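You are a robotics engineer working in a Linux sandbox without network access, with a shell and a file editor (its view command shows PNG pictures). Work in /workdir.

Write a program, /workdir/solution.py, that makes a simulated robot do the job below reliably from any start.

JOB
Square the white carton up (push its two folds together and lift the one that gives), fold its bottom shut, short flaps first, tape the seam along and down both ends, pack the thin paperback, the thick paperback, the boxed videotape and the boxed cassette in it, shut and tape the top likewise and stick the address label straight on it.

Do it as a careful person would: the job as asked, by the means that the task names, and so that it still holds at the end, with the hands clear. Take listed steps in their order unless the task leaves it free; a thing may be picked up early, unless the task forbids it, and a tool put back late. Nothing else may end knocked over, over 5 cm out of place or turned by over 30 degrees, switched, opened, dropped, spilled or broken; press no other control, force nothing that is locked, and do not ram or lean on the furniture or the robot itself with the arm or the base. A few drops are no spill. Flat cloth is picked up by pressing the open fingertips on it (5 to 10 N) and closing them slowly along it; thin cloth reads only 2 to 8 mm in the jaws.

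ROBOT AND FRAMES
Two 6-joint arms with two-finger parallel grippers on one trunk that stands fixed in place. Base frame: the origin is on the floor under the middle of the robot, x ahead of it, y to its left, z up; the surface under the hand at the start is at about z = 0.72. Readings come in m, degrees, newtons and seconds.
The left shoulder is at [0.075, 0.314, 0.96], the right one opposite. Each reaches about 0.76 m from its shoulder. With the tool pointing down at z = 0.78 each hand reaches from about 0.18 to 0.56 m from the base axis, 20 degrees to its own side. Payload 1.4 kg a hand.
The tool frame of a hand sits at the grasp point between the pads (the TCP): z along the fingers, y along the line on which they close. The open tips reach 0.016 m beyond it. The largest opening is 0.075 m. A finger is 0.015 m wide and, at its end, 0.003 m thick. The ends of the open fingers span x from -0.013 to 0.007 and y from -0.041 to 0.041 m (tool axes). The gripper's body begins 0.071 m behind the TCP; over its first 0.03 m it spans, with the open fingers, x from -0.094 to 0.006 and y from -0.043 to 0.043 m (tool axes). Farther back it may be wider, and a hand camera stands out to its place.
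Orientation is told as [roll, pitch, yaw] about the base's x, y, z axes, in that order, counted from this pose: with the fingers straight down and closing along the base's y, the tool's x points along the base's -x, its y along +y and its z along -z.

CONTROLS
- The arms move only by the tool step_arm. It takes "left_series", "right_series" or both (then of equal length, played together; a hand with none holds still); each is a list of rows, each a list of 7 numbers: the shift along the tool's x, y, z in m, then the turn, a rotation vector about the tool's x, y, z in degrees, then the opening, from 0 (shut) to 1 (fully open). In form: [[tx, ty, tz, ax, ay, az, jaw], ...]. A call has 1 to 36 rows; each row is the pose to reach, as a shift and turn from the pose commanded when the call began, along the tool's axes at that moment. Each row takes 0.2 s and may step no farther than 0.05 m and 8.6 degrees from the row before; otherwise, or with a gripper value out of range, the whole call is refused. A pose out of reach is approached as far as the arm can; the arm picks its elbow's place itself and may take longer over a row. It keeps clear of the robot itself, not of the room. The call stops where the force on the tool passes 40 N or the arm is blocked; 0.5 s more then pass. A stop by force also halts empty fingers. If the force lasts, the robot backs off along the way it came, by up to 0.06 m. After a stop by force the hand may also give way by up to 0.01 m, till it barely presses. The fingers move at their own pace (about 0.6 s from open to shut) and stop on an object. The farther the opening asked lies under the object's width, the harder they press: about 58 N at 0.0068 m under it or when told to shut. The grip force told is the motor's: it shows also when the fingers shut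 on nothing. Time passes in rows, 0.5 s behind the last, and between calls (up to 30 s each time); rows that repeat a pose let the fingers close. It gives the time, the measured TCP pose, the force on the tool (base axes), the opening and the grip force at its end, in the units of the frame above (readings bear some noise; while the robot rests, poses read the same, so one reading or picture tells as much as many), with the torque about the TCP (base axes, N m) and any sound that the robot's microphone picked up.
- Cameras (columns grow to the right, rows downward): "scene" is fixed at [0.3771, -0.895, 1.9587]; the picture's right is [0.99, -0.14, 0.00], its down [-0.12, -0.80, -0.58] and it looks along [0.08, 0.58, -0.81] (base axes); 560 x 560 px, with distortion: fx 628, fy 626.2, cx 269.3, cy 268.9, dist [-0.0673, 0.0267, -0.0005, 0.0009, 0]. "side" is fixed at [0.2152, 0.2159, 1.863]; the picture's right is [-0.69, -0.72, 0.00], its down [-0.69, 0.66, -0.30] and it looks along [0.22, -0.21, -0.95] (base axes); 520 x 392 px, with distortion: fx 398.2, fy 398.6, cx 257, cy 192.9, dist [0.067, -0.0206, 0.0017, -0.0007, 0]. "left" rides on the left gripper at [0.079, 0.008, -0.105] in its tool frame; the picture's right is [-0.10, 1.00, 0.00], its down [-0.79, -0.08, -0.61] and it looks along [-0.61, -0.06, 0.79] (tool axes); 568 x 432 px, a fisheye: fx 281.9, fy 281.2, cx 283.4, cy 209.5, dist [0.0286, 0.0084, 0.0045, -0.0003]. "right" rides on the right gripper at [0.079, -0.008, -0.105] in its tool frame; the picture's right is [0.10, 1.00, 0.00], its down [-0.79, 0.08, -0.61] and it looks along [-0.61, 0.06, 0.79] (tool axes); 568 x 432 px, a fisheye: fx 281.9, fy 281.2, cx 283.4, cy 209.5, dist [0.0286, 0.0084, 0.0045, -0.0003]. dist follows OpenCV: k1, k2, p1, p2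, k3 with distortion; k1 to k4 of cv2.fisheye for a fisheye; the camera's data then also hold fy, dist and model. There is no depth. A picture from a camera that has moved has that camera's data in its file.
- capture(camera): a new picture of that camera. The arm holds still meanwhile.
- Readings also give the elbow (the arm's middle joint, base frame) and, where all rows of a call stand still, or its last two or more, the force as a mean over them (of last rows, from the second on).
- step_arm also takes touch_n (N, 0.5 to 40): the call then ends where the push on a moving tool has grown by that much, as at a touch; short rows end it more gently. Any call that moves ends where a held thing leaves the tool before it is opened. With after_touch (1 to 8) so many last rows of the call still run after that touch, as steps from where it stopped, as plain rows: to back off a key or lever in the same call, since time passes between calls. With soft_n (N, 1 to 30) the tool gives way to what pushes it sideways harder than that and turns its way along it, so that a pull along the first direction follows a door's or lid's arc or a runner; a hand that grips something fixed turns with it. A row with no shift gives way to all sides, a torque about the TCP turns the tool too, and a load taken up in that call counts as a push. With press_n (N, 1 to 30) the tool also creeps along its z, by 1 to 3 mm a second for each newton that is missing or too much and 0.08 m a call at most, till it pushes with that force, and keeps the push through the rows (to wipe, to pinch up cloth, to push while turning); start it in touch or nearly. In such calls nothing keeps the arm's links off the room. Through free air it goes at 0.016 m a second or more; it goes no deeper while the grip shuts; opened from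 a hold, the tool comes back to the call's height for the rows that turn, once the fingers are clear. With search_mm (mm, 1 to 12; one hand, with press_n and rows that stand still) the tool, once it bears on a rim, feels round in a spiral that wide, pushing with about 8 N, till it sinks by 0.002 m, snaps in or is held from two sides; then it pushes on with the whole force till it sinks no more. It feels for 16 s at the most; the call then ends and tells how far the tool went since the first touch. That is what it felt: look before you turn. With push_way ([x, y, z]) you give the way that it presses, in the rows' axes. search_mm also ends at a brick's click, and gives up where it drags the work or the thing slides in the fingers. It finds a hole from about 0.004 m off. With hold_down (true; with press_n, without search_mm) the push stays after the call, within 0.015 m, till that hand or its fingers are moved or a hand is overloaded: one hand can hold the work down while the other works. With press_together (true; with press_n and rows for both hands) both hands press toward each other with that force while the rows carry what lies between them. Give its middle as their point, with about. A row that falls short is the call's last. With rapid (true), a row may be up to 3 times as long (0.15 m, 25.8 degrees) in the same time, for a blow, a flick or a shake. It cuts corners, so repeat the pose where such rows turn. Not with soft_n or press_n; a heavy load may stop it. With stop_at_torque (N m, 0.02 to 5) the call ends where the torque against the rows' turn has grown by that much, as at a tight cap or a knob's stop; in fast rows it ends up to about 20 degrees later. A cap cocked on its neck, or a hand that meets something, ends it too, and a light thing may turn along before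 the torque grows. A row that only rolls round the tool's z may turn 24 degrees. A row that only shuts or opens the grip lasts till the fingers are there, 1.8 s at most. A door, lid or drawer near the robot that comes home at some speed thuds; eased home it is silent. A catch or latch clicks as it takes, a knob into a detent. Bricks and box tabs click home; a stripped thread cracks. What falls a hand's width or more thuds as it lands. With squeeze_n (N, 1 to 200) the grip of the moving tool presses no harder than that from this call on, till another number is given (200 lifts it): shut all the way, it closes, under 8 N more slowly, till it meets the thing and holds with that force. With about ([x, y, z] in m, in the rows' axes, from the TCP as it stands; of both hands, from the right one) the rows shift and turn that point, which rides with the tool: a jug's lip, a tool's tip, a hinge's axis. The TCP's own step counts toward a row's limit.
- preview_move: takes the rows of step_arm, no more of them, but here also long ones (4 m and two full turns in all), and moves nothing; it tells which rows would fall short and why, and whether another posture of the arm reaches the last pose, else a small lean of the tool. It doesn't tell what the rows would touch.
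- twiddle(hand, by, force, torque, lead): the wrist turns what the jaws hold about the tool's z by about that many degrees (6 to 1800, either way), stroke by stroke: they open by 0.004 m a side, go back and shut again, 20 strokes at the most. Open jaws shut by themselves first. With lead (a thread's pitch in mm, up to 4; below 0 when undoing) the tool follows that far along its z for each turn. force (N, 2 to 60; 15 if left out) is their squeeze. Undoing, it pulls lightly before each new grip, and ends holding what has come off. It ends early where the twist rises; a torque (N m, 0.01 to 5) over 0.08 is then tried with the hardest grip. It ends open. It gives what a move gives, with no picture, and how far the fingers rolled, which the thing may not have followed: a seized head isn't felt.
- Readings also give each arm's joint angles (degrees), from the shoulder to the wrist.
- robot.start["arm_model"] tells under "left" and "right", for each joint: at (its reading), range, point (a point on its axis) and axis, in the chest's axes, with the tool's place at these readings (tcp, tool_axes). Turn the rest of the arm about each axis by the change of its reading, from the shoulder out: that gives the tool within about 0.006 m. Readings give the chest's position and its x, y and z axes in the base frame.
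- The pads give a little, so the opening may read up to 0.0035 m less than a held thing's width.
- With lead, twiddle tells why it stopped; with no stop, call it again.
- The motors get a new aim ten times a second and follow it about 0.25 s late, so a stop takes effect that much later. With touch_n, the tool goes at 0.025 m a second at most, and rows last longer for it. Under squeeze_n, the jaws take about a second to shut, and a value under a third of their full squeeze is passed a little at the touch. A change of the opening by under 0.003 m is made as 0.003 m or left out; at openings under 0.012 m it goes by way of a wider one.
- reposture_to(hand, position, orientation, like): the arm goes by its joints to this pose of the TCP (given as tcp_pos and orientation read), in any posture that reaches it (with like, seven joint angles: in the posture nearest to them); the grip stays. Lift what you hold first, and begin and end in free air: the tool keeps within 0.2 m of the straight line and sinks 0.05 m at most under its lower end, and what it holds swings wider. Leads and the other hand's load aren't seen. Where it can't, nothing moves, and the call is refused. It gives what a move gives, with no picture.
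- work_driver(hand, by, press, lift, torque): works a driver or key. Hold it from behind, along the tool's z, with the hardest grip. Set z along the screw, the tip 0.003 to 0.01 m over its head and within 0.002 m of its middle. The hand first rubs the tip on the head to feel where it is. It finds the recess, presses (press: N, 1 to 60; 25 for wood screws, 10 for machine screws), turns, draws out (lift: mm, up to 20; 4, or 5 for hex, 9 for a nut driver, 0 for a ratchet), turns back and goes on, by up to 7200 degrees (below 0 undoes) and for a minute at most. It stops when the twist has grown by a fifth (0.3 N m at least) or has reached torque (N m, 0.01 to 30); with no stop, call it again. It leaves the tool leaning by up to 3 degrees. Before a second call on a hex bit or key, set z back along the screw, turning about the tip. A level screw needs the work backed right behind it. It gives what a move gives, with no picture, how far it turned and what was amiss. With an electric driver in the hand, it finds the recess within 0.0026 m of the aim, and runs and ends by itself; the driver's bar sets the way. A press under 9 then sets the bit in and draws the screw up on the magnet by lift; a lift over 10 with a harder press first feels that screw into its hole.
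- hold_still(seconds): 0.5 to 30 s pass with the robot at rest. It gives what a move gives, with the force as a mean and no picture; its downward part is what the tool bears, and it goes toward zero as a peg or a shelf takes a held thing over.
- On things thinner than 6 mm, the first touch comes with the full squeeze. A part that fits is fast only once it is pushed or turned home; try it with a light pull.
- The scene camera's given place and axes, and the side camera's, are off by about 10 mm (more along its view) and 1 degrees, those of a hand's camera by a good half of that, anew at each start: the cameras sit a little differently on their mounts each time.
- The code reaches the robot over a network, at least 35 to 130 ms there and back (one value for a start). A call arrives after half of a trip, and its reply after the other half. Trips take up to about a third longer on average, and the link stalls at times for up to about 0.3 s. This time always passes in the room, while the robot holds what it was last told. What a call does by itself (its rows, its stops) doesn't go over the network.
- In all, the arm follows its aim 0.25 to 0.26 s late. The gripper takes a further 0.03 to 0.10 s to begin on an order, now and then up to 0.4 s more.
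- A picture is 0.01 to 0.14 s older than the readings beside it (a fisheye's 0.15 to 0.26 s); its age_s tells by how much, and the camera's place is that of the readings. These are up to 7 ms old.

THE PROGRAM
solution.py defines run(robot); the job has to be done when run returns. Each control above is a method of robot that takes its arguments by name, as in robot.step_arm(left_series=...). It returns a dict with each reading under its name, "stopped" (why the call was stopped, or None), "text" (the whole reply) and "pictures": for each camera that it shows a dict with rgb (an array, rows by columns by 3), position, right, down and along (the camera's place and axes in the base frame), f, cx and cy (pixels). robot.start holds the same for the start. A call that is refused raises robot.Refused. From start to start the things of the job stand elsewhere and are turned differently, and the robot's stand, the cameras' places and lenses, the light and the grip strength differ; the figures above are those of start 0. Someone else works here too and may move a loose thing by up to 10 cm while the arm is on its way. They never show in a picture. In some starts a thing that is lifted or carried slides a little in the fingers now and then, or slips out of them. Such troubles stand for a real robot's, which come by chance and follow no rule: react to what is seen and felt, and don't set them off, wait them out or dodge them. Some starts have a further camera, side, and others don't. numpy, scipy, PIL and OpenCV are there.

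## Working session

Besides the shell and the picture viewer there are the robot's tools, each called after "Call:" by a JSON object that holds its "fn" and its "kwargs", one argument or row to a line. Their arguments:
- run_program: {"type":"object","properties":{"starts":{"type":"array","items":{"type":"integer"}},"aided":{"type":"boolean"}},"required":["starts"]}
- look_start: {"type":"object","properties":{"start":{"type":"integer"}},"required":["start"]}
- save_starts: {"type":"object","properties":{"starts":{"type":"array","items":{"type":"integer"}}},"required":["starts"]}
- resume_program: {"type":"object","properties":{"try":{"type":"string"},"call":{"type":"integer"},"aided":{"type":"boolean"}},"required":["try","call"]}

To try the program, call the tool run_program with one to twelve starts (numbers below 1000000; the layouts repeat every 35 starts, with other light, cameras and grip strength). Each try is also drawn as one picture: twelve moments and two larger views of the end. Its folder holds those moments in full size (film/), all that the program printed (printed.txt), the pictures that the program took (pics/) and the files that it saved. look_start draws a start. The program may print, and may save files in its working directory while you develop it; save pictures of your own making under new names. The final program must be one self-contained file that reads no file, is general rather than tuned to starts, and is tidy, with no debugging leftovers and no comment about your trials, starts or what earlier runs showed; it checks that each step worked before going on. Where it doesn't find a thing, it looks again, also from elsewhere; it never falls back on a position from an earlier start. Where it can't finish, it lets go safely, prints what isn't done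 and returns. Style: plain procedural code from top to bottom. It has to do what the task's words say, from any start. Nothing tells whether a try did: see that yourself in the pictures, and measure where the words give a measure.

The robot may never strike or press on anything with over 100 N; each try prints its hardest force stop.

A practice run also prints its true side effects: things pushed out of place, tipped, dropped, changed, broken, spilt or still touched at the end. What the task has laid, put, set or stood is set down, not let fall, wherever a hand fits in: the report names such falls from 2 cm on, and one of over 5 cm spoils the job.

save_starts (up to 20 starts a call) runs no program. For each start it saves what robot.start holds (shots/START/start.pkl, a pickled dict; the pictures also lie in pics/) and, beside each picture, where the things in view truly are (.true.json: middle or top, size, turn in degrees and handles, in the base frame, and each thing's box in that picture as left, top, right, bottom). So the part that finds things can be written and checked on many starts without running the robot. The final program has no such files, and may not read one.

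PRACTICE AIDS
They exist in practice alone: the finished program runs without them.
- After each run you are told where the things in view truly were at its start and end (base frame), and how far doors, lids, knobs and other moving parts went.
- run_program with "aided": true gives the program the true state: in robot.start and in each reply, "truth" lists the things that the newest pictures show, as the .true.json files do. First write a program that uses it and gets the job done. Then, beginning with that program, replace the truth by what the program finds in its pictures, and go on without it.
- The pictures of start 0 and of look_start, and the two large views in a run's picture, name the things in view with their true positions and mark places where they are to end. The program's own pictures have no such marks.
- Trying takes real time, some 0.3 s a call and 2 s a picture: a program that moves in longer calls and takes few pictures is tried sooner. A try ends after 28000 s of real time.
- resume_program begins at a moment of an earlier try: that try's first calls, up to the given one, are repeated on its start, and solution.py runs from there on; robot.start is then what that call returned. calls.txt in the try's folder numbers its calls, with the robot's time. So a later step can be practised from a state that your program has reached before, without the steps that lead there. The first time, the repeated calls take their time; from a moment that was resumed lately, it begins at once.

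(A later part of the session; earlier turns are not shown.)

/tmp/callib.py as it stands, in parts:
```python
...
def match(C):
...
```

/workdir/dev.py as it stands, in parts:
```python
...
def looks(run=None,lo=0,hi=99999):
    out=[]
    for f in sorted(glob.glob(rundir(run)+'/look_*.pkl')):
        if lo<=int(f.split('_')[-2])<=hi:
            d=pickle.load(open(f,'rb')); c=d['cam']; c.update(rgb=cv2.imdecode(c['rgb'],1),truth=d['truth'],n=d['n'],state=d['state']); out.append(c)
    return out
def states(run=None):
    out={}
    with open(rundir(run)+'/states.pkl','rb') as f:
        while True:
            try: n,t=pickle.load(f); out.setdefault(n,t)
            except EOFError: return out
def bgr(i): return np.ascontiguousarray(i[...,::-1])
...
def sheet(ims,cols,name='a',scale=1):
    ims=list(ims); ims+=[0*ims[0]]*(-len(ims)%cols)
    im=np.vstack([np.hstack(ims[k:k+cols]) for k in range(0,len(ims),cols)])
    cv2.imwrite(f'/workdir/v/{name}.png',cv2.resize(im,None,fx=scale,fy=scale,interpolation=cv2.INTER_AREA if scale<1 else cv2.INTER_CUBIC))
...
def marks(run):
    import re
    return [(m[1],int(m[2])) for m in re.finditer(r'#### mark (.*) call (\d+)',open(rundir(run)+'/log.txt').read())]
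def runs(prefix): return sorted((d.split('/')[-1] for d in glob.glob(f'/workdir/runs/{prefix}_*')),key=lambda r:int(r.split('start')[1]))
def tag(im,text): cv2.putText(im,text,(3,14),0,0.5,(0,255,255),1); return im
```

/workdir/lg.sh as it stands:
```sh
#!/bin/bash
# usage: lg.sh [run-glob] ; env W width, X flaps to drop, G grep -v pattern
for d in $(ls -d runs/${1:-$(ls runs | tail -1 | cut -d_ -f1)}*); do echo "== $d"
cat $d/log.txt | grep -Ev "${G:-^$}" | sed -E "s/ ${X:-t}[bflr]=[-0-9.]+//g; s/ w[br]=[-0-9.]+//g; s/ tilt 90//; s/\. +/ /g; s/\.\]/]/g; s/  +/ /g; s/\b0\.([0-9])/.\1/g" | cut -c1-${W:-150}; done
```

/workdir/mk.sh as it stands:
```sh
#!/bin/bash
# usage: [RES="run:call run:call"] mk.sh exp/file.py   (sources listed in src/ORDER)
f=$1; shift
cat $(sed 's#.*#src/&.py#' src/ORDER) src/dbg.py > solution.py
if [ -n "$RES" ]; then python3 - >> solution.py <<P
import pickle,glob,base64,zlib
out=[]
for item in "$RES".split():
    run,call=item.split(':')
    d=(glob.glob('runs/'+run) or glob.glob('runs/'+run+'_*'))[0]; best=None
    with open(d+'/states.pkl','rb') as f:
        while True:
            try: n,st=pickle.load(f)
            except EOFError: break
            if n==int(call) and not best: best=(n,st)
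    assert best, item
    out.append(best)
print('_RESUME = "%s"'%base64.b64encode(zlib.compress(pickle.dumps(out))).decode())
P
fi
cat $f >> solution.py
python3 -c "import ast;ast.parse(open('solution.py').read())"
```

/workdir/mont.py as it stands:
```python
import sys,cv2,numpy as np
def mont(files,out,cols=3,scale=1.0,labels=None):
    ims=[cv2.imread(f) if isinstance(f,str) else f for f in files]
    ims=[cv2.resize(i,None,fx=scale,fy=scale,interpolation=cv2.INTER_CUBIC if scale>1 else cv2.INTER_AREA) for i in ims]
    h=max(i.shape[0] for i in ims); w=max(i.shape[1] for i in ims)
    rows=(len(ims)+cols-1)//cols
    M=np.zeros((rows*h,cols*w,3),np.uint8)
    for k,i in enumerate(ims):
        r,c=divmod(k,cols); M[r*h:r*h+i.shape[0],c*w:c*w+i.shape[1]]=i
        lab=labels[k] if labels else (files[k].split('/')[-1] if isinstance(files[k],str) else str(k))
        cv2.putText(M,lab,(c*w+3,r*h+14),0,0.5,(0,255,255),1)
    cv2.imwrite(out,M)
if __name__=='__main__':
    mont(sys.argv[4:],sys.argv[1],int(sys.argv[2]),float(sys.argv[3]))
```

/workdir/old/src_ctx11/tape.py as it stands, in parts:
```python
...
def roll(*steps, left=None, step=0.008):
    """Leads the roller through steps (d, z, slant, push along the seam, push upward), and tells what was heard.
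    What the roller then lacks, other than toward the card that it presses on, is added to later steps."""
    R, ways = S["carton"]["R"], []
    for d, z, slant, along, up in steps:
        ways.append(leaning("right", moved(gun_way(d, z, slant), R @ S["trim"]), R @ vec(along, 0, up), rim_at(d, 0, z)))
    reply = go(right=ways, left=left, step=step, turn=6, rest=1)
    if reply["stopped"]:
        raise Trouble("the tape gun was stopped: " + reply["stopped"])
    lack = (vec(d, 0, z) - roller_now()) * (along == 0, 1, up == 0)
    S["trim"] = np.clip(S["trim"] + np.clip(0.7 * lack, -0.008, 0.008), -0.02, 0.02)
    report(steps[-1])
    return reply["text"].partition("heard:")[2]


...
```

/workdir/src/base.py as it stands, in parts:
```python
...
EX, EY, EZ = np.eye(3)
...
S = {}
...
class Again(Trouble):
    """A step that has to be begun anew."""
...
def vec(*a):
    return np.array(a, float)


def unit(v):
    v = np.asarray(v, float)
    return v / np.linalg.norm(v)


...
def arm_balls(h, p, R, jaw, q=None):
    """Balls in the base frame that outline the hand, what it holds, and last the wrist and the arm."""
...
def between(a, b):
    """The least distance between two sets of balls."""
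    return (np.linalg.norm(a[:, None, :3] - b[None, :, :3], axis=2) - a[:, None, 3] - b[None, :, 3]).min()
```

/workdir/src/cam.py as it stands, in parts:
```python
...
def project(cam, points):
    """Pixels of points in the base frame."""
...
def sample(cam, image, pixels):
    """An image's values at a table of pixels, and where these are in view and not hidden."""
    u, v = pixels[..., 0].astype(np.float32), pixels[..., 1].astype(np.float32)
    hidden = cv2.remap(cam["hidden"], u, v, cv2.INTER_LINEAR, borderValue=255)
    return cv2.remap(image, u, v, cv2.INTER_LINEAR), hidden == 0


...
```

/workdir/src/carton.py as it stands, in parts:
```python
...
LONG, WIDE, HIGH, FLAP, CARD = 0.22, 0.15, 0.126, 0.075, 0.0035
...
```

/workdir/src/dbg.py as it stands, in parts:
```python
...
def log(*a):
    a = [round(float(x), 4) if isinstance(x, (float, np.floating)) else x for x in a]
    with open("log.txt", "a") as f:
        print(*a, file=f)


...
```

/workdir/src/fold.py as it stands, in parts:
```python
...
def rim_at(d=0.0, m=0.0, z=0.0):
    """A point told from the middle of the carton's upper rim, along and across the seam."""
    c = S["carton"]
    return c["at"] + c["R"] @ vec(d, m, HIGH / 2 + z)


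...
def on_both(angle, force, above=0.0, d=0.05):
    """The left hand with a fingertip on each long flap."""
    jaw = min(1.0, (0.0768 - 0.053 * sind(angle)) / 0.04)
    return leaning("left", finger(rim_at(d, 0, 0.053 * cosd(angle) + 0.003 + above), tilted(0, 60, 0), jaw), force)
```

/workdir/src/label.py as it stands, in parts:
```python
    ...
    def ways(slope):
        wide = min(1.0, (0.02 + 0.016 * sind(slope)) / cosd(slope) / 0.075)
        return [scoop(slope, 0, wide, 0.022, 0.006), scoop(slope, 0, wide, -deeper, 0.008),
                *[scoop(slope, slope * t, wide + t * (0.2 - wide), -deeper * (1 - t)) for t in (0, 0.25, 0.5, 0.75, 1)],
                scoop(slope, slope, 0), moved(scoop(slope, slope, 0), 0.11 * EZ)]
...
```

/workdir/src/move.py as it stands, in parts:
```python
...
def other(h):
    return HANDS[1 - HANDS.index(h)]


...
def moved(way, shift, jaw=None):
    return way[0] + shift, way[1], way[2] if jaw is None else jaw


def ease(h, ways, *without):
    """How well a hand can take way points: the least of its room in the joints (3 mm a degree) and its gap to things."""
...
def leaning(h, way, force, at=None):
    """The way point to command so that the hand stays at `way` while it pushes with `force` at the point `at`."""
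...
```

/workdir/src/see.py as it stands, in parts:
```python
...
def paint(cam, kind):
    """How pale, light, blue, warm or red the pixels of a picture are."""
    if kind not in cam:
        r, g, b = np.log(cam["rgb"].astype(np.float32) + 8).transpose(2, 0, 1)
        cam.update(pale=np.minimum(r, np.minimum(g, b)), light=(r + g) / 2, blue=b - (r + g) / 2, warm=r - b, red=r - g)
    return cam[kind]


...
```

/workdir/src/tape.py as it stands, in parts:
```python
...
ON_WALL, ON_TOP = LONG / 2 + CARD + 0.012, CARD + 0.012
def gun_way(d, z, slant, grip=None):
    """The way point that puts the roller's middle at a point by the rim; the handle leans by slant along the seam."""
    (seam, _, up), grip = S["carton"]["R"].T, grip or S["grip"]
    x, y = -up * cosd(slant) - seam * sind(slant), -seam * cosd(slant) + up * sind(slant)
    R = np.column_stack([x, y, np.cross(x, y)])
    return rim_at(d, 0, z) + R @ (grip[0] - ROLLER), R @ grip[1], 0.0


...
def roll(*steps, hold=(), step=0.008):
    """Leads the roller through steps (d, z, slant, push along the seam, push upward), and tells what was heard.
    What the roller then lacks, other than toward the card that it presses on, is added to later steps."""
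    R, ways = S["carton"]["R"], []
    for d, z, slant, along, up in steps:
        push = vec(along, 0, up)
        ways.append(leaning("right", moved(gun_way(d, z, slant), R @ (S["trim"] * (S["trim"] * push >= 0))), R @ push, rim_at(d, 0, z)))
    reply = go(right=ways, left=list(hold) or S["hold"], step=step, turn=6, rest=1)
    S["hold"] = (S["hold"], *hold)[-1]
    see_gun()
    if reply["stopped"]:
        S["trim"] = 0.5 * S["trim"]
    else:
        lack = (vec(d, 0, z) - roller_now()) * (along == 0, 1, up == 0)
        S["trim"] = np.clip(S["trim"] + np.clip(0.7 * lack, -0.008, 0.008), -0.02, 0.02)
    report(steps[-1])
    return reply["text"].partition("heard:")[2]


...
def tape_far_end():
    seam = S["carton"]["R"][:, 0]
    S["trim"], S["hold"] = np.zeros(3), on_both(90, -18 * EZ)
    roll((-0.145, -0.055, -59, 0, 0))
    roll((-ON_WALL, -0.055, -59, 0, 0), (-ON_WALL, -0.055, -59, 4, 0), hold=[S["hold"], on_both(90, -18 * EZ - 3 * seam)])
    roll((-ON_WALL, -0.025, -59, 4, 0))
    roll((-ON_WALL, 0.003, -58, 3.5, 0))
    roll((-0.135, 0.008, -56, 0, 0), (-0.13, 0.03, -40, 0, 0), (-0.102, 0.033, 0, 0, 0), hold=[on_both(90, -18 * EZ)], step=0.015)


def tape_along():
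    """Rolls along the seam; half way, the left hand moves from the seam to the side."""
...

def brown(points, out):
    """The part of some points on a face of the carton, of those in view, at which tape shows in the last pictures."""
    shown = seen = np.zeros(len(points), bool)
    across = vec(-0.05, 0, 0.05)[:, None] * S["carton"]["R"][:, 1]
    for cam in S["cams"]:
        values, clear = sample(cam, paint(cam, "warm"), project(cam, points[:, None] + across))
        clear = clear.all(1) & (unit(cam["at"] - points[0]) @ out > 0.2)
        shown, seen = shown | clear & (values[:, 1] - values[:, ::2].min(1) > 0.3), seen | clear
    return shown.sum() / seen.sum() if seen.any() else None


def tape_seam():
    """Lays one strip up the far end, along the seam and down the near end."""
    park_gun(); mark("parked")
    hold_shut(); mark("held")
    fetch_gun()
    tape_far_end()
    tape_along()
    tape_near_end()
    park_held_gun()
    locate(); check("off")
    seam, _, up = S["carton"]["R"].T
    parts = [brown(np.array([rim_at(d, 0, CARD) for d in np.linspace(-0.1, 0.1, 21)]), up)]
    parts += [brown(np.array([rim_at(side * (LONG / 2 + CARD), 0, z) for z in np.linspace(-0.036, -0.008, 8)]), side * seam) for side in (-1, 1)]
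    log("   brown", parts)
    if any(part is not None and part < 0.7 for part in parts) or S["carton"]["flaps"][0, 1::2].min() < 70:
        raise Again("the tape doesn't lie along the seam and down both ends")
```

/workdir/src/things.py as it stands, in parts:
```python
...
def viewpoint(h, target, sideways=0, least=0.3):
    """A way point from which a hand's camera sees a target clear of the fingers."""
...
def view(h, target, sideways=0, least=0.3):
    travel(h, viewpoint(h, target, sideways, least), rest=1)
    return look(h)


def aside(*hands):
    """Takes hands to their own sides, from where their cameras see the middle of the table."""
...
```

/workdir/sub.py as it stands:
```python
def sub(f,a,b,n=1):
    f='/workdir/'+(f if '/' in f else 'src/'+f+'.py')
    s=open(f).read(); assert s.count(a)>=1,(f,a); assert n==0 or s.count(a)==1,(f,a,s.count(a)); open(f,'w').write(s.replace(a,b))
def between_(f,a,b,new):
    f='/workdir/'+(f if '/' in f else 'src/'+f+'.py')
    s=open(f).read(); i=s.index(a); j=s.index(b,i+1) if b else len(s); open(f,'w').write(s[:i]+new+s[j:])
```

View /workdir/v/a.png

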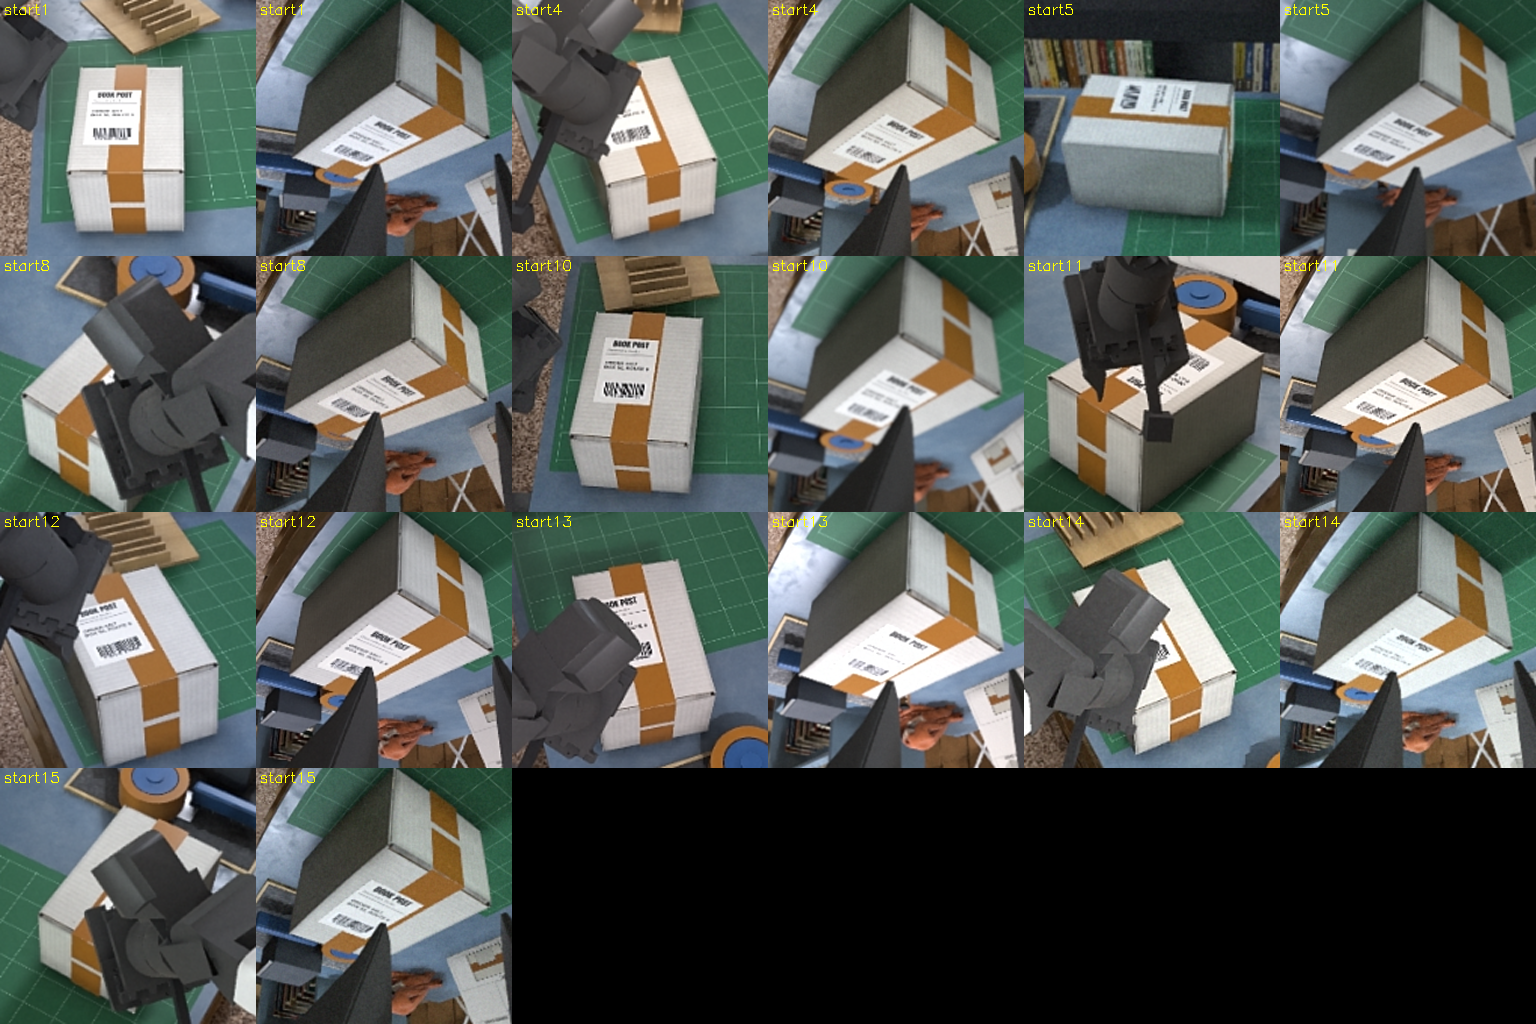

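```bash
cd /workdir && W=170 ./lg.sh 099_start10 | awk '/mark held/{n++} n==1||n==2' | grep -E "R |~~|gun|held|G " | awk '/mark held/{k=0} {k++} k<22'; W=170 ./lg.sh 099_start1 | awk '/mark held/{n++} n==1' | grep -E "R |~~|held|G " | head -12
```

```text
#### mark held call 297 t 471.8
 find gun [ .258 -.404] 48.4 .3
 room at gun .0157
 G taken n 305 handle [ 258 -403 757] 48.0 0 w .0218 grip [40 0 -4] true [40 -1 -4] rot [ 0 -0 0] err [-1 0 2] q [-31 18 147 15 88 101]
 see gun [-3 -1 1.2] .6002 .0218
 see gun [ .8 -1.1 -.8] .6414 .0218
 see gun [ .5 -1.3 -.5] .6557 .0218
 R 312 [-145 -55 -59 0 0] is [-140 2 -50] [-141 3 -49] beta -61 trim [-4 -2 -3] carton [0 2 2] -47.0
 ~~ call 313 ['heard: rip']
 see gun [-.1 -1.3 .1] .6595 .0218
 R 315 [-126 -55 -59 4 0] is [-126 2 -55] [-125 4 -53] beta -61 trim [-4 -3 -3] carton [0 2 2] -47.0
 see gun [-0 -1.3 0 ] .6511 .0218
 R 318 [-126 -25 -59 4 0] is [-125 1 -27] [-125 2 -25] beta -60 trim [-4 -3 -2] carton [0 2 2] -47.0
 see gun [ 0 -1.3 -0 ] .6434 .0218
 R 321 [-126 3 -58 4 0] is [-116 3 12] [-116 5 14] beta -62 trim [-4 -5 -9] carton [0 2 2] -47.0
 see gun [-0 -1.5 0 ] .615 .0218
 R 324 [-102 33 0 0 0] is [-103 -7 29] [-102 -6 30] beta -1 trim [-3 -0 -6] carton [0 2 2] -47.0
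 ~~ call 325 ['heard: snap, rip']
 see gun [-.1 -1.4 .1] .6163 .0218
 R 327 [-100 16 0 0 -4] is [-100 -2 16] [-101 -3 18] beta 0 trim [-3 1 -6] carton [0 2 2] -47.0
 ~~ call 328 ['heard: rip']
#### mark held call 401 t 594.3
 find gun [ .262 -.404] 49.2 .28
 room at gun .0187
 G taken n 410 handle [ 259 -402 757] 48.0 0 w .0218 grip [40 0 -4] true [41 -1 -4] rot [ 0 -.1 .9] err [0 2 1] q [-30 19 146 15 88 101]
 see gun [-2.1 -1 -4.3] .5998 .0218
 see gun [ .9 -1.2 -1.3] .6356 .0218
 see gun [ .4 -1.2 -.3] .6364 .0218
 R 417 [-145 -55 -59 0 0] is [-145 -0 -51] [-145 3 -49] beta -61 trim [-0 0 -3] carton [1 2 1] -47.0
 ~~ call 418 ['heard: rip']
 see gun [ .1 -1.3 -.3] .6316 .0218
 R 420 [-126 -55 -59 4 0] is [-126 1 -56] [-125 6 -52] beta -61 trim [-0 -0 -2] carton [1 2 1] -47.0
 ~~ call 421 ['heard: rip']
 see gun [-0 -1.3 .1] .6265 .0218
 R 423 [-126 -25 -59 4 0] is [-125 -2 -28] [-125 4 -25] beta -60 trim [-0 1 0] carton [1 2 1] -47.0
 ~~ call 424 ['heard: rip']
 see gun [ 0 -1.3 0 ] .6309 .0218
 R 426 [-126 3 -58 4 0] is [-109 10 15] [-109 15 17] beta -62 trim [-0 -6 -8] carton [1 2 1] -47.0
 see gun [-1 -.9 1.1] .6218 .0218
 R 429 [-102 33 0 0 0] is [-98 -5 29] [-97 -6 31] beta 0 trim [-3 -2 -5] carton [1 2 1] -47.0
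 ~~ call 430 ['heard: rip']
 see gun [ .5 -1.2 -.5] .6284 .0218
#### mark held call 225 t 374.8
 G taken n 233 handle [ 288 -445 757] 51.0 0 w .0216 grip [40 0 -4] true [40 -1 -4] rot [ 0 -0 .4] err [1 1 2] q [-35 24 137 20 88 94]
 R 240 [-145 -55 -59 0 0] is [-141 2 -50] [-141 6 -47] beta -61 trim [-3 -1 -4] carton [1 1 3] -47.0
 ~~ call 241 ['heard: rip']
 R 243 [-126 -55 -59 4 0] is [-126 -0 -57] [-125 3 -53] beta -60 trim [-3 -1 -2] carton [1 1 3] -47.0
 ~~ call 244 ['heard: rip']
 R 246 [-126 -25 -59 4 0] is [-126 -2 -27] [-125 4 -23] beta -59 trim [-3 0 -1] carton [1 1 3] -47.0
 ~~ call 247 ['heard: rip']
 R 249 [-126 3 -58 4 0] is [-113 8 14] [-111 13 18] beta -62 trim [-3 -5 -9] carton [1 1 3] -47.0
 R 252 [-102 33 0 0 0] is [-99 -6 27] [-99 -2 29] beta -1 trim [-5 -1 -5] carton [1 1 3] -47.0
 ~~ call 253 ['heard: rip']
 R 255 [-100 16 0 0 -4] is [-101 -2 14] [-99 2 17] beta -1 trim [-4 0 -5] carton [1 1 3] -47.0
```

```bash
cd /workdir && cat > rips.py <<'E'
import glob,re,sys
for d in sorted(sum([glob.glob(f'runs/{p}_*') for p in sys.argv[1:]],[])):
    out=None; heard=''
    for l in open(d+'/log.txt'):
        if 'mark held' in l: out=[]; heard=''
        if out is None: continue
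        if '~~' in l: heard=''.join(w[0] for w in re.findall(r'rip|snap|thud|click|crack',l))
        m=re.match(r'\s+R \d+ \[(.*?)\] is \[(.*?)\] \[(.*?)\].*trim \[(.*?)\]',l)
        if m:
            w=[float(x) for x in m[1].split()]; t=[float(x) for x in m[4].split()]
            press=w[3] or w[4]
            out.append((heard or ('_' if press else '.'))+(f"{(t[0]*(1 if w[3]>0 else -1) if w[3] else -t[2]):+.0f}" if press and (not out or out[-1][0]=='.') else '')); heard=''
        if 'brown' in l: print(d[5:],' '.join(out), re.sub(r'np.float64|[()]','',l.strip())[6:30]); out=None
E
python3 rips.py 095 097 099
```

```text
095_start0 . r-4 r r . r+4 _ r r rr r . r+1 r r s . . [1.0, 1.0, 1.0]
095_start0 . r-4 r _ . r+2 r r r rr r . r+1 r r s . . [1.0, 1.0, 1.0]
095_start2 . r-0 r r . _+4 r r r rr r . r+1 _ r s . . [1.0, None, 1.0]
095_start2 . r-2 r r . r+2 r rr r rr r . r-1 _ r s . . [1.0, None, 1.0]
095_start3 . r-1 r r . r+5 r rr r rr r . r-0 r r s . . [1.0, None, 1.0]
095_start3 . r-2 r r . r+4 r rr r rr r . r+0 r r s . . [1.0, None, 1.0]
095_start6 . r-3 r r . _+5 r r r rr r . r+2 _ r s . . [1.0, None, 1.0]
095_start6 . r-3 r r . r+4 r rr r rr r . r+1 r r s . . [1.0, None, 1.0]
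095_start7 . r-3 r r . _+3 r rr r rr r . r+3 r r s . . [1.0, 1.0, None]
097_start7 . r-4 r r . _+2 r r r r r . r+1 r r s . . [1.0, 1.0, 1.0]
099_start1 . r-3 r r . r+5 r rr r rr r . r+3 _ r s . . [1.0, 1.0, 1.0]
099_start1 . r-3 r _ . r+3 r r r rr r . r+1 r r s . . [1.0, 1.0, 1.0]
099_start10 . r-4 _ _ . sr+6 r r r rr r . r-0 r r s . . [1.0, 0.0, None]
099_start10 . r-0 r r . r+5 r r rr rr r . r+1 _ r s . . [1.0, 1.0, None]
099_start10 . _-4 _ _ . r+5 r r r r rr . r+0 r r s . . [1.0, 0.0, 1.0]
099_start10 . r-4 r _ . r+4 r r r rr r . r+0 r r s . . [1.0, 1.0, 1.0]
099_start11 . r-2 r _ . r+3 r r rr rr r . r-1 r r s . . [1.0, None, 1.0]
099_start11 . r-1 r r . _+6 r r rr rr r . r-0 r r s . . [1.0, None, 1.0]
099_start12 . r-2 r r . _+5 r r r rr r . r+1 _ r s . . [1.0, None, 1.0]
099_start12 . r-3 r r . _+6 r r rr rr r . r+1 r r s . . [1.0, 1.0, 1.0]
099_start13 . r-3 r r . r+4 r r rr rr r . r+1 r r s . . [1.0, None, 1.0]
099_start13 . r-3 r r . _+4 r r rr rr r . r+0 r r s . . [1.0, None, 1.0]
099_start14 . r-2 r r . r+4 r rr r rr r . r+1 _ r s . . [1.0, None, None]
099_start14 . r-3 r r . r+3 r r r rr r . r+1 r r s . . [1.0, None, 1.0]
099_start15 . r-4 r _ . r+3 r r r rr r . r-0 _ r s . . [0.8421052631578947, Non
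099_start15 . r-4 r r . r+3 r r r rr r . r+1 r r s . . [0.8571428571428571, Non
099_start4 . _-3 r _ . r+5 _ r rr rr r . r-0 r r s . . [1.0, 1.0, 1.0]
099_start4 . r-3 r _ . r+5 r r r rr r . r+3 r r s . . [1.0, None, 1.0]
099_start5 . _-2 r r . r+4 r rr r rr r . r+2 _ r s . . [1.0, 1.0, 1.0]
099_start5 . r+0 r r . r+3 r rr r r r . _-1 r r s . . [1.0, 1.0, 1.0]
099_start8 . r-4 r r . r+3 r r r rr r . r-4 r r s . . [1.0, None, None]
099_start8 . r-2 r r . _+4 r r rr rr r . r+3 r r s . . [1.0, None, 1.0]
```

```bash
cd /workdir && for r in 099_start15 099_start13 099_start14 099_start8; do W=130 ./lg.sh $r | grep -E "==|in hand|slid [.0-9]|I over|held \[|gripped" | sed 's/ in hand//; s/I over n=[0-9]*://' | tr '\n' '|' | sed 's/| gripped/\n/g'; echo; done; for r in $(ls -d runs/099*); do grep "I off" $r/log.txt | tail -1 | sed -E 's/\. +/ /g; s/\.\]/]/g; s/  +/ /g'; done
```

```text
== runs/099_start15
 thin paperback .0194 [ 0 -0 0] [-0 -0 -0]| .0436| slid .4108 [-7 -0 -6] [0 6 0]| .0326| slid .3458 [-7 0 -6] [0 6 0]|  thin [ -9 -17 291] y1 t90| held [ -4 -18 291] 15
 thick paperback .0295 [ 1 -1 -1] [-0 -0 -1]| .7825| .3861| slid .4691 [ 5 -1 2] [-0 -2 0]|  thick [ -2 15 295] y-1 t90| held [ -3 13 293] 15
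 boxed videotape .0266 [-1 -1 -0] [ 0 -1 -0]| .8115| .0058| slid .3767 [ 5 -2 -0] [0 0 0]|  boxed [ -5 19 291] y-1 t90| held [ -5 17 293] 17
 boxed cassette .0162 [-1 1 0] [0 0 0]| .8825| .6648| slid .6091 [16 -4 6] [-0 -6 0]|  boxed [-19 42 262] y-45 t103| held [-20 39 261] 13|
== runs/099_start13
 thin paperback .0197 [ 0 -1 -0] [-0 0 0]| .9372| .5028| slid .5656 [ 3 -0 0] [-0 -2 0]|  thin [ -4 -16 294] y-1 t89| held [ -2 -18 290] 14
 thick paperback .0296 [ 1 -1 -1] [-0 0 0]| .924| .3691| slid .5764 [-6 1 -2] [-0 2 0]|  thick [ -2 17 291] y-3 t89| held [ -5 14 289] 15
 boxed videotape .0269 [0 1 1] [-0 0 0]| .7099| .1193| slid .3432 [-4 1 -2] [0 0 0]|  boxed [ -0 21 294] y-3 t89| held [ 2 18 293] 14
 boxed cassette .0163 [-0 -1 -1] [-0 -0 0]| .9605| .4487| slid .5906 [-5 -0 -1] [0 2 0]|  boxed [-23 41 260] y-44 t77| held [-20 38 260] 13|
== runs/099_start14
 boxed videotape .0266 [ 1 -2 0] [-0 -1 -0]
 thin paperback .0196 [ 0 -1 -2] [0 1 0]| .7637| .4822| slid .5865 [-3 0 -0] [-0 2 0]|  thin [ -9 -19 287] y-1 t91| held [ -8 -23 287] 11
 thick paperback .0297 [-1 -1 -1] [-0 0 -0]| .7857| .5797| slid .5797 [-0 0 -0] [0 0 0]|  thick [ -5 17 293] y-1 t90| held [-10 13 295] 14
 boxed videotape .0266 [ 0 -0 0] [ 0 -0 -0]
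 boxed videotape .0266 [ 1 -1 -1] [-1 -1 -0]| .8931| .0| slid .282 [-15 11 -46] [ 0 32 -0]|  boxed [ -3 22 294] y-1 t90| held [ -8 19 296] 16
 boxed cassette .0164 [ 0 -1 1] [-0 -1 -0]| .9008| .0| slid .4351 [-10 1 -3] [-0 4 -0]|  boxed [-17 46 259] y-42 t78| held [-20 42 258] 13|
== runs/099_start8
 thin paperback .0196 [-1 0 1] [0 0 0]| .0399| slid .544 [-1 -0 -2] [-0 4 -0]| .1009| slid .6572 [-3 1 -4] [-0 2 -0]|  thin [-11 -17 291] y1 t90| held [ -9 -17 290] 21
 thick paperback .0298 [-1 1 -1] [-0 -0 0]| .7167| .7247|  thick [ -6 15 292] y-2 t90| held [ -6 13 292] 16
 boxed videotape .0268 [-1 1 0] [-0 -0 0]| .1092| slid .6174 [-5 -0 -4] [ 0 4 -0]| .5006| slid .5008 [ 0 -0 -0] [0 0 0]|  boxed [ -3 21 300] y0 t90| held [ -4 19 298] 20
 boxed cassette .0164 [-2 3 1] [0 0 0]| .8602| .5053| slid .6908 [-10 1 -3] [-0 4 -0]|  boxed [-20 43 260] y-42 t102| held [-29 42 259] 17|
 I off n=491: thin [-17 -56 57] y-10 t90 thick [-14 -30 57] y-12 t90 boxed [-8 -1 55] y-22 t90 boxed [-46 60 37] y-2 t90
 I off n=673: thin [-17 -56 56] y-12 t90 thick [-15 -31 57] y-13 t90 boxed [-12 -2 54] y-20 t90 boxed [-46 57 36] y-2 t90
 I off n=494: thin [-16 -53 54] y-9 t90 thick [-13 -28 54] y-12 t90 boxed [-2 3 52] y-43 t90 boxed [-44 60 33] y-2 t90
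 I off n=500: thin [-15 -50 57] y-9 t90 thick [-14 -25 58] y-9 t90 boxed [-13 6 55] y-11 t90 boxed [-53 62 37] y-1 t90
 I off n=535: thin [-17 -55 60] y-9 t90 thick [-11 -29 60] y-15 t90 boxed [-13 0 58] y-13 t90 boxed [-50 62 40] y-1 t90
 I off n=543: thin [-17 -58 62] y-11 t90 thick [-10 -31 62] y-16 t90 boxed [-7 1 59] y-24 t90 boxed [-43 59 41] y-3 t90
 I off n=503: thin [-15 -51 58] y-7 t90 thick [-12 -25 59] y-9 t90 boxed [-8 3 56] y-13 t90 boxed [-47 63 38] y0 t90
 I off n=478: thin [-20 -52 59] y-6 t90 thick [-11 -27 60] y-12 t90 boxed [-14 3 57] y-10 t90 boxed [-55 67 39] y0 t90
 I off n=488: thin [-15 -53 56] y-10 t90 thick [-14 -28 57] y-11 t90 boxed [-11 3 54] y-16 t90 boxed [-49 62 36] y-1 t90
 I off n=516: thin [-13 -55 57] y-11 t90 thick [-12 -31 57] y-12 t90 boxed [-9 0 55] y-17 t90 boxed [-29 56 36] y1 t90
```

```bash
cd /workdir && rm -f v/a.png && cat > /tmp/a.py <<'E'
exec(open('/workdir/dev.py').read())
ims=[]
for run,name,pm in (('099_start15','thin paperback','stand the carton on its bottom'),('099_start8','thin paperback','stand the carton on its bottom'),('099_start14','boxed videotape','pack the thick paperback'),('099_start8','boxed cassette','pack the boxed videotape')):
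    M=dict(marks(run)); L=[c for c in looks(run,M[pm],M['pack the '+name]) if c['name']=='left' and 0.012<c['state']['left']['width']<0.031][-3:]
    for c in L:
        im=bgr(c['rgb'])[60:400,114:454].copy(); ims.append(tag(im,run[4:]+' %d'%c['n']))
sheet(ims,6,scale=0.8)
E
python3 /tmp/a.py
```

```text
(no output)
```

View /workdir/v/a.png

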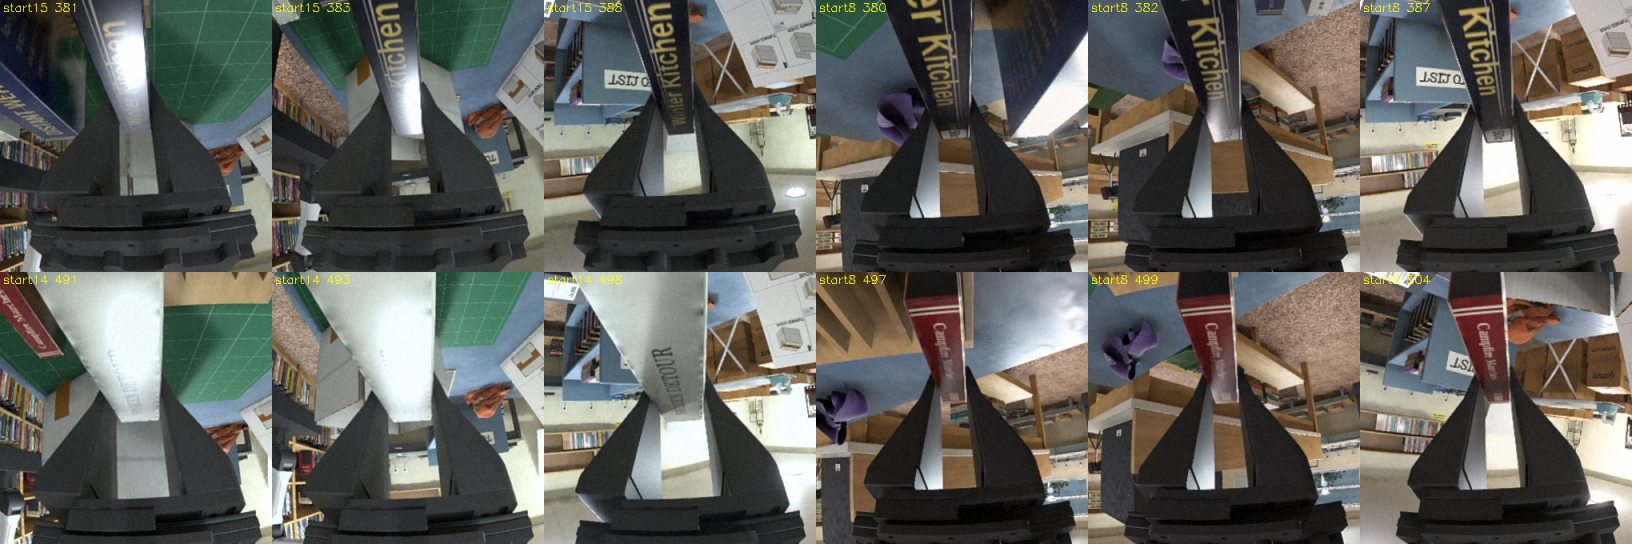

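```bash
cd /workdir && cat > /tmp/e.py <<'E'
exec(open('/workdir/sub.py').read())
sub('tape','''        ways.append(leaning("right", moved(gun_way(d, z, slant), R @ S["trim"]), R @ vec(along, 0, up), rim_at(d, 0, z)))''',
'''        push = vec(along, 0, up)
        ways.append(leaning("right", moved(gun_way(d, z, slant), R @ (S["trim"] * (S["trim"] * push >= 0))), R @ push, rim_at(d, 0, z)))''')
sub('tape','''    What the roller then lacks, other than toward the card that it presses on, is added to later steps."""''',
'''    What the roller then lacks is added to later steps, unless that would lessen their push."""''')
between_('tape','''    roll((-0.145, -0.055, -59, 0, 0))''','''    roll((-0.135, 0.008''','''    roll((-0.145, -0.055, -59, 0, 0))
    for push in (4, 6, 8):
        roll((-ON_WALL, -0.055, -59, 0, 0), (-ON_WALL, -0.055, -59, push, 0), hold=[S["hold"], on_both(90, -18 * EZ + (1 - push) * seam)])
        if "rip" in roll((-ON_WALL, -0.025, -59, push, 0)):
            break
        roll((-ON_WALL - 0.004, -0.025, -59, 0, 0), (-ON_WALL - 0.004, -0.055, -59, 0, 0), hold=[on_both(90, -18 * EZ)])
    roll((-ON_WALL, 0.003, -58, push - 1, 0))
''')
between_('tape','def brown','def tape_seam','''def brown(cams, points, out):
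    """The part of some points on a face of the carton, of those in view, at which tape shows; None if they are hidden."""
    shown = seen = np.zeros(len(points), bool)
    across = vec(-0.05, 0, 0.05)[:, None] * S["carton"]["R"][:, 1]
    for cam in cams:
        values, clear = sample(cam, paint(cam, "warm"), project(cam, points[:, None] + across))
        clear = clear.all(1) & (unit(cam["at"] - points[0]) @ out > 0.2)
        shown, seen = shown | clear & (values[:, 1] - values[:, ::2].min(1) > 0.3), seen | clear
    return shown.sum() / seen.sum() if seen.mean() > 0.5 else None


def tape_shows():
    """Whether the pictures show tape along the seam and down both ends; a hand goes to look at an end that is hidden."""
    seam, _, up = S["carton"]["R"].T
    parts = [brown(S["cams"], np.array([rim_at(d, 0, CARD) for d in np.linspace(-0.1, 0.1, 21)]), up)]
    for side, h, sideways in ((-1, "right", 80), (1, "left", 0)):
        points = np.array([rim_at(side * (LONG / 2 + CARD), 0, z) for z in np.linspace(-0.036, -0.008, 8)])
        parts.append(brown(S["cams"], points, side * seam))
        if parts[-1] is None:
            parts[-1] = brown([view(h, points[0], sideways, 0.26)], points, side * seam)
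            aside(h)
    log("   brown", parts)
    return all(part is None or part > 0.7 for part in parts)


''')
between_('tape','''    seam, _, up = S["carton"]["R"].T
    parts = [brown(np.array''',None,'''    if S["carton"]["flaps"][0, 1::2].min() < 70 or not tape_shows():
        raise Again("the tape doesn't lie along the seam and down both ends")
''')
sub('label','brown(np.array','brown(S["cams"], np.array')
E
python3 /tmp/e.py; tail -15 src/tape.py; cat > /tmp/a.py <<'E'
exec(open('/workdir/dev.py').read())
def log(*a): pass
for run in runs('099'):
    T=states(run); M=dict(marks(run))
    for m in ('tape the bottom','tape the top'):
        S.clear(); S.update(T[M[m]]); seam=S['carton']['R'][:,0]; out=[]
        for side,h,sw in ((-1,'right',80),(1,'left',0)):
            p=rim_at(side*(LONG/2+CARD),0,-0.036); w=viewpoint(h,p,sw,0.26); at=w[0]+w[1]@S[h]['mount'][0]
            out+=[np.round(1000*w[0]),round(1000*ease(h,[w])),round(unit(at-p)@seam*side,2),round(np.linalg.norm(at-p),2), round(1000*between(arm_balls(h,*w),arm_balls(other(h),*S[other(h)]['aim'],1.0)))]
        print(run,*out)
E
python3 /tmp/a.py
```

```text
    return all(part is None or part > 0.7 for part in parts)


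def tape_seam():
    """Lays one strip up the far end, along the seam and down the near end."""
    park_gun(); mark("parked")
    hold_shut(); mark("held")
    fetch_gun()
    tape_far_end()
    tape_along()
    tape_near_end()
    park_held_gun()
    locate(); check("off")
    if S["carton"]["flaps"][0, 1::2].min() < 70 or not tape_shows():
        raise Again("the tape doesn't lie along the seam and down both ends")
099_start1 [ 507. -220.  992.] -17 0.71 0.26 357 [ 307.   53. 1018.] 42 0.57 0.26 96
099_start1 [ 534. -189.  926.] -2 0.67 0.26 341 [354.  57. 953.] 35 0.42 0.26 133
099_start4 [ 503. -215.  985.] -21 0.73 0.26 352 [ 328.   61. 1011.] 35 0.5 0.26 109
099_start4 [ 538. -179.  916.] -21 0.66 0.26 338 [359.  68. 939.] 49 0.43 0.26 146
099_start5 [ 524. -223.  979.] -33 0.74 0.26 378 [ 327.   65. 1020.] 48 0.57 0.26 114
099_start5 [ 533. -192.  920.] -7 0.67 0.26 344 [362.  66. 955.] 48 0.43 0.26 147
099_start8 [ 510. -222.  979.] -22 0.77 0.26 372 [ 326.   63. 1019.] 30 0.5 0.26 110
099_start8 [ 539. -182.  918.] -21 0.68 0.26 340 [362.  73. 949.] 48 0.42 0.26 154
099_start10 [ 528. -233.  987.] -37 0.72 0.26 387 [ 324.   53. 1019.] 33 0.51 0.26 99
099_start10 [ 539. -193.  927.] -22 0.67 0.26 347 [360.  64. 950.] 32 0.35 0.26 143
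099_start11 [ 511. -216.  991.] -28 0.71 0.26 356 [ 321.   57. 1021.] 40 0.51 0.26 101
099_start11 [ 512. -194.  934.] 3 0.63 0.26 325 [354.  51. 953.] 36 0.34 0.26 126
099_start12 [ 567. -202.  984.] -62 0.6 0.26 374 [ 314.   49. 1016.] 49 0.56 0.26 93
099_start12 [ 543. -197.  928.] -22 0.66 0.26 352 [350.  64. 952.] 49 0.42 0.26 136
099_start13 [ 534. -193.  977.] -39 0.73 0.26 358 [ 321.   74. 1021.] 34 0.5 0.26 120
099_start13 [ 542. -164.  917.] -23 0.68 0.26 327 [362.  80. 952.] 32 0.35 0.26 161
099_start14 [ 546. -203.  976.] -50 0.68 0.26 372 [ 333.   55. 1021.] 33 0.5 0.26 106
099_start14 [ 535. -181.  916.] -21 0.65 0.26 338 [359.  59. 955.] 32 0.35 0.26 137
099_start15 [ 518. -221.  988.] -29 0.75 0.26 374 [ 321.   56. 1010.] 37 0.5 0.26 101
099_start15 [ 542. -180.  927.] -24 0.66 0.26 338 [355.  69. 943.] 48 0.43 0.26 144
```

```bash
cd /workdir && cat > /tmp/a.py <<'E'
exec(open('/workdir/dev.py').read())
def log(*a): pass
for sw,least in ((45,0.26),(55,0.26),(65,0.26),(55,0.2)):
  print(sw,least)
  for run in runs('099')[::2]:
    T=states(run); M=dict(marks(run)); out=[]
    for m in ('tape the bottom','tape the top'):
        S.clear(); S.update(T[M[m]]); seam=S['carton']['R'][:,0]
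        side,h=-1,'right'
        p=rim_at(side*(LONG/2+CARD),0,-0.036); w=viewpoint(h,p,sw,least); at=w[0]+w[1]@S[h]['mount'][0]
        out+=[np.round(1000*w[0]),round(1000*ease(h,[w])),round(unit(at-p)@seam*side,2),round(np.linalg.norm(at-p),2)]
    print('  ',*out)
E
python3 /tmp/a.py
```

```text
45 0.26
   [ 471. -178. 1010.] 40 0.27 0.26 [ 503. -147.  941.] 47 0.25 0.26
   [ 480. -183. 1001.] 48 0.28 0.26 [ 500. -151.  937.] 48 0.25 0.26
   [ 483. -196. 1009.] 48 0.26 0.26 [ 505. -156.  943.] 48 0.24 0.26
   [ 514. -174. 1000.] 48 0.11 0.26 [ 507. -158.  946.] 47 0.23 0.26
   [ 504. -164.  996.] 33 0.21 0.26 [ 503. -141.  931.] 43 0.22 0.26
55 0.26
   [ 476. -194. 1005.] 41 0.4 0.26 [ 510. -152.  941.] 41 0.34 0.26
   [ 488. -199.  995.] 42 0.42 0.26 [ 507. -156.  937.] 32 0.33 0.26
   [ 491. -211. 1002.] 40 0.4 0.26 [ 513. -159.  943.] 30 0.33 0.26
   [ 525. -190.  993.] 40 0.26 0.26 [ 513. -173.  941.] 48 0.36 0.26
   [ 509. -188.  983.] 48 0.37 0.26 [ 507. -156.  927.] 49 0.35 0.26
65 0.26
   [ 485. -217.  992.] 32 0.58 0.26 [ 516. -166.  937.] 42 0.46 0.26
   [ 499. -229.  971.] 28 0.62 0.26 [ 514. -170.  932.] 31 0.46 0.26
   [ 502. -241.  978.] 24 0.6 0.26 [ 519. -183.  933.] 44 0.5 0.26
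   [ 540. -211.  975.] 1 0.43 0.26 [ 522. -187.  935.] 44 0.49 0.26
   [ 522. -209.  967.] 17 0.54 0.26 [ 516. -170.  922.] 43 0.48 0.26
55 0.2
   [ 482. -171.  995.] 34 0.37 0.24 [ 512. -140.  925.] 47 0.34 0.24
   [ 494. -176.  987.] 34 0.39 0.24 [ 510. -144.  920.] 42 0.33 0.24
   [ 497. -187.  995.] 32 0.37 0.24 [ 515. -148.  927.] 39 0.33 0.24
   [ 529. -174.  981.] 41 0.26 0.24 [ 518. -150.  929.] 40 0.32 0.24
   [ 515. -164.  977.] 38 0.35 0.24 [ 512. -134.  915.] 31 0.31 0.24
```

```bash
cd /workdir && sed -i 's/(-1, "right", 80)/(-1, "right", 58)/' src/tape.py && ./mk.sh src/main.py
```

```text
(no output)
```

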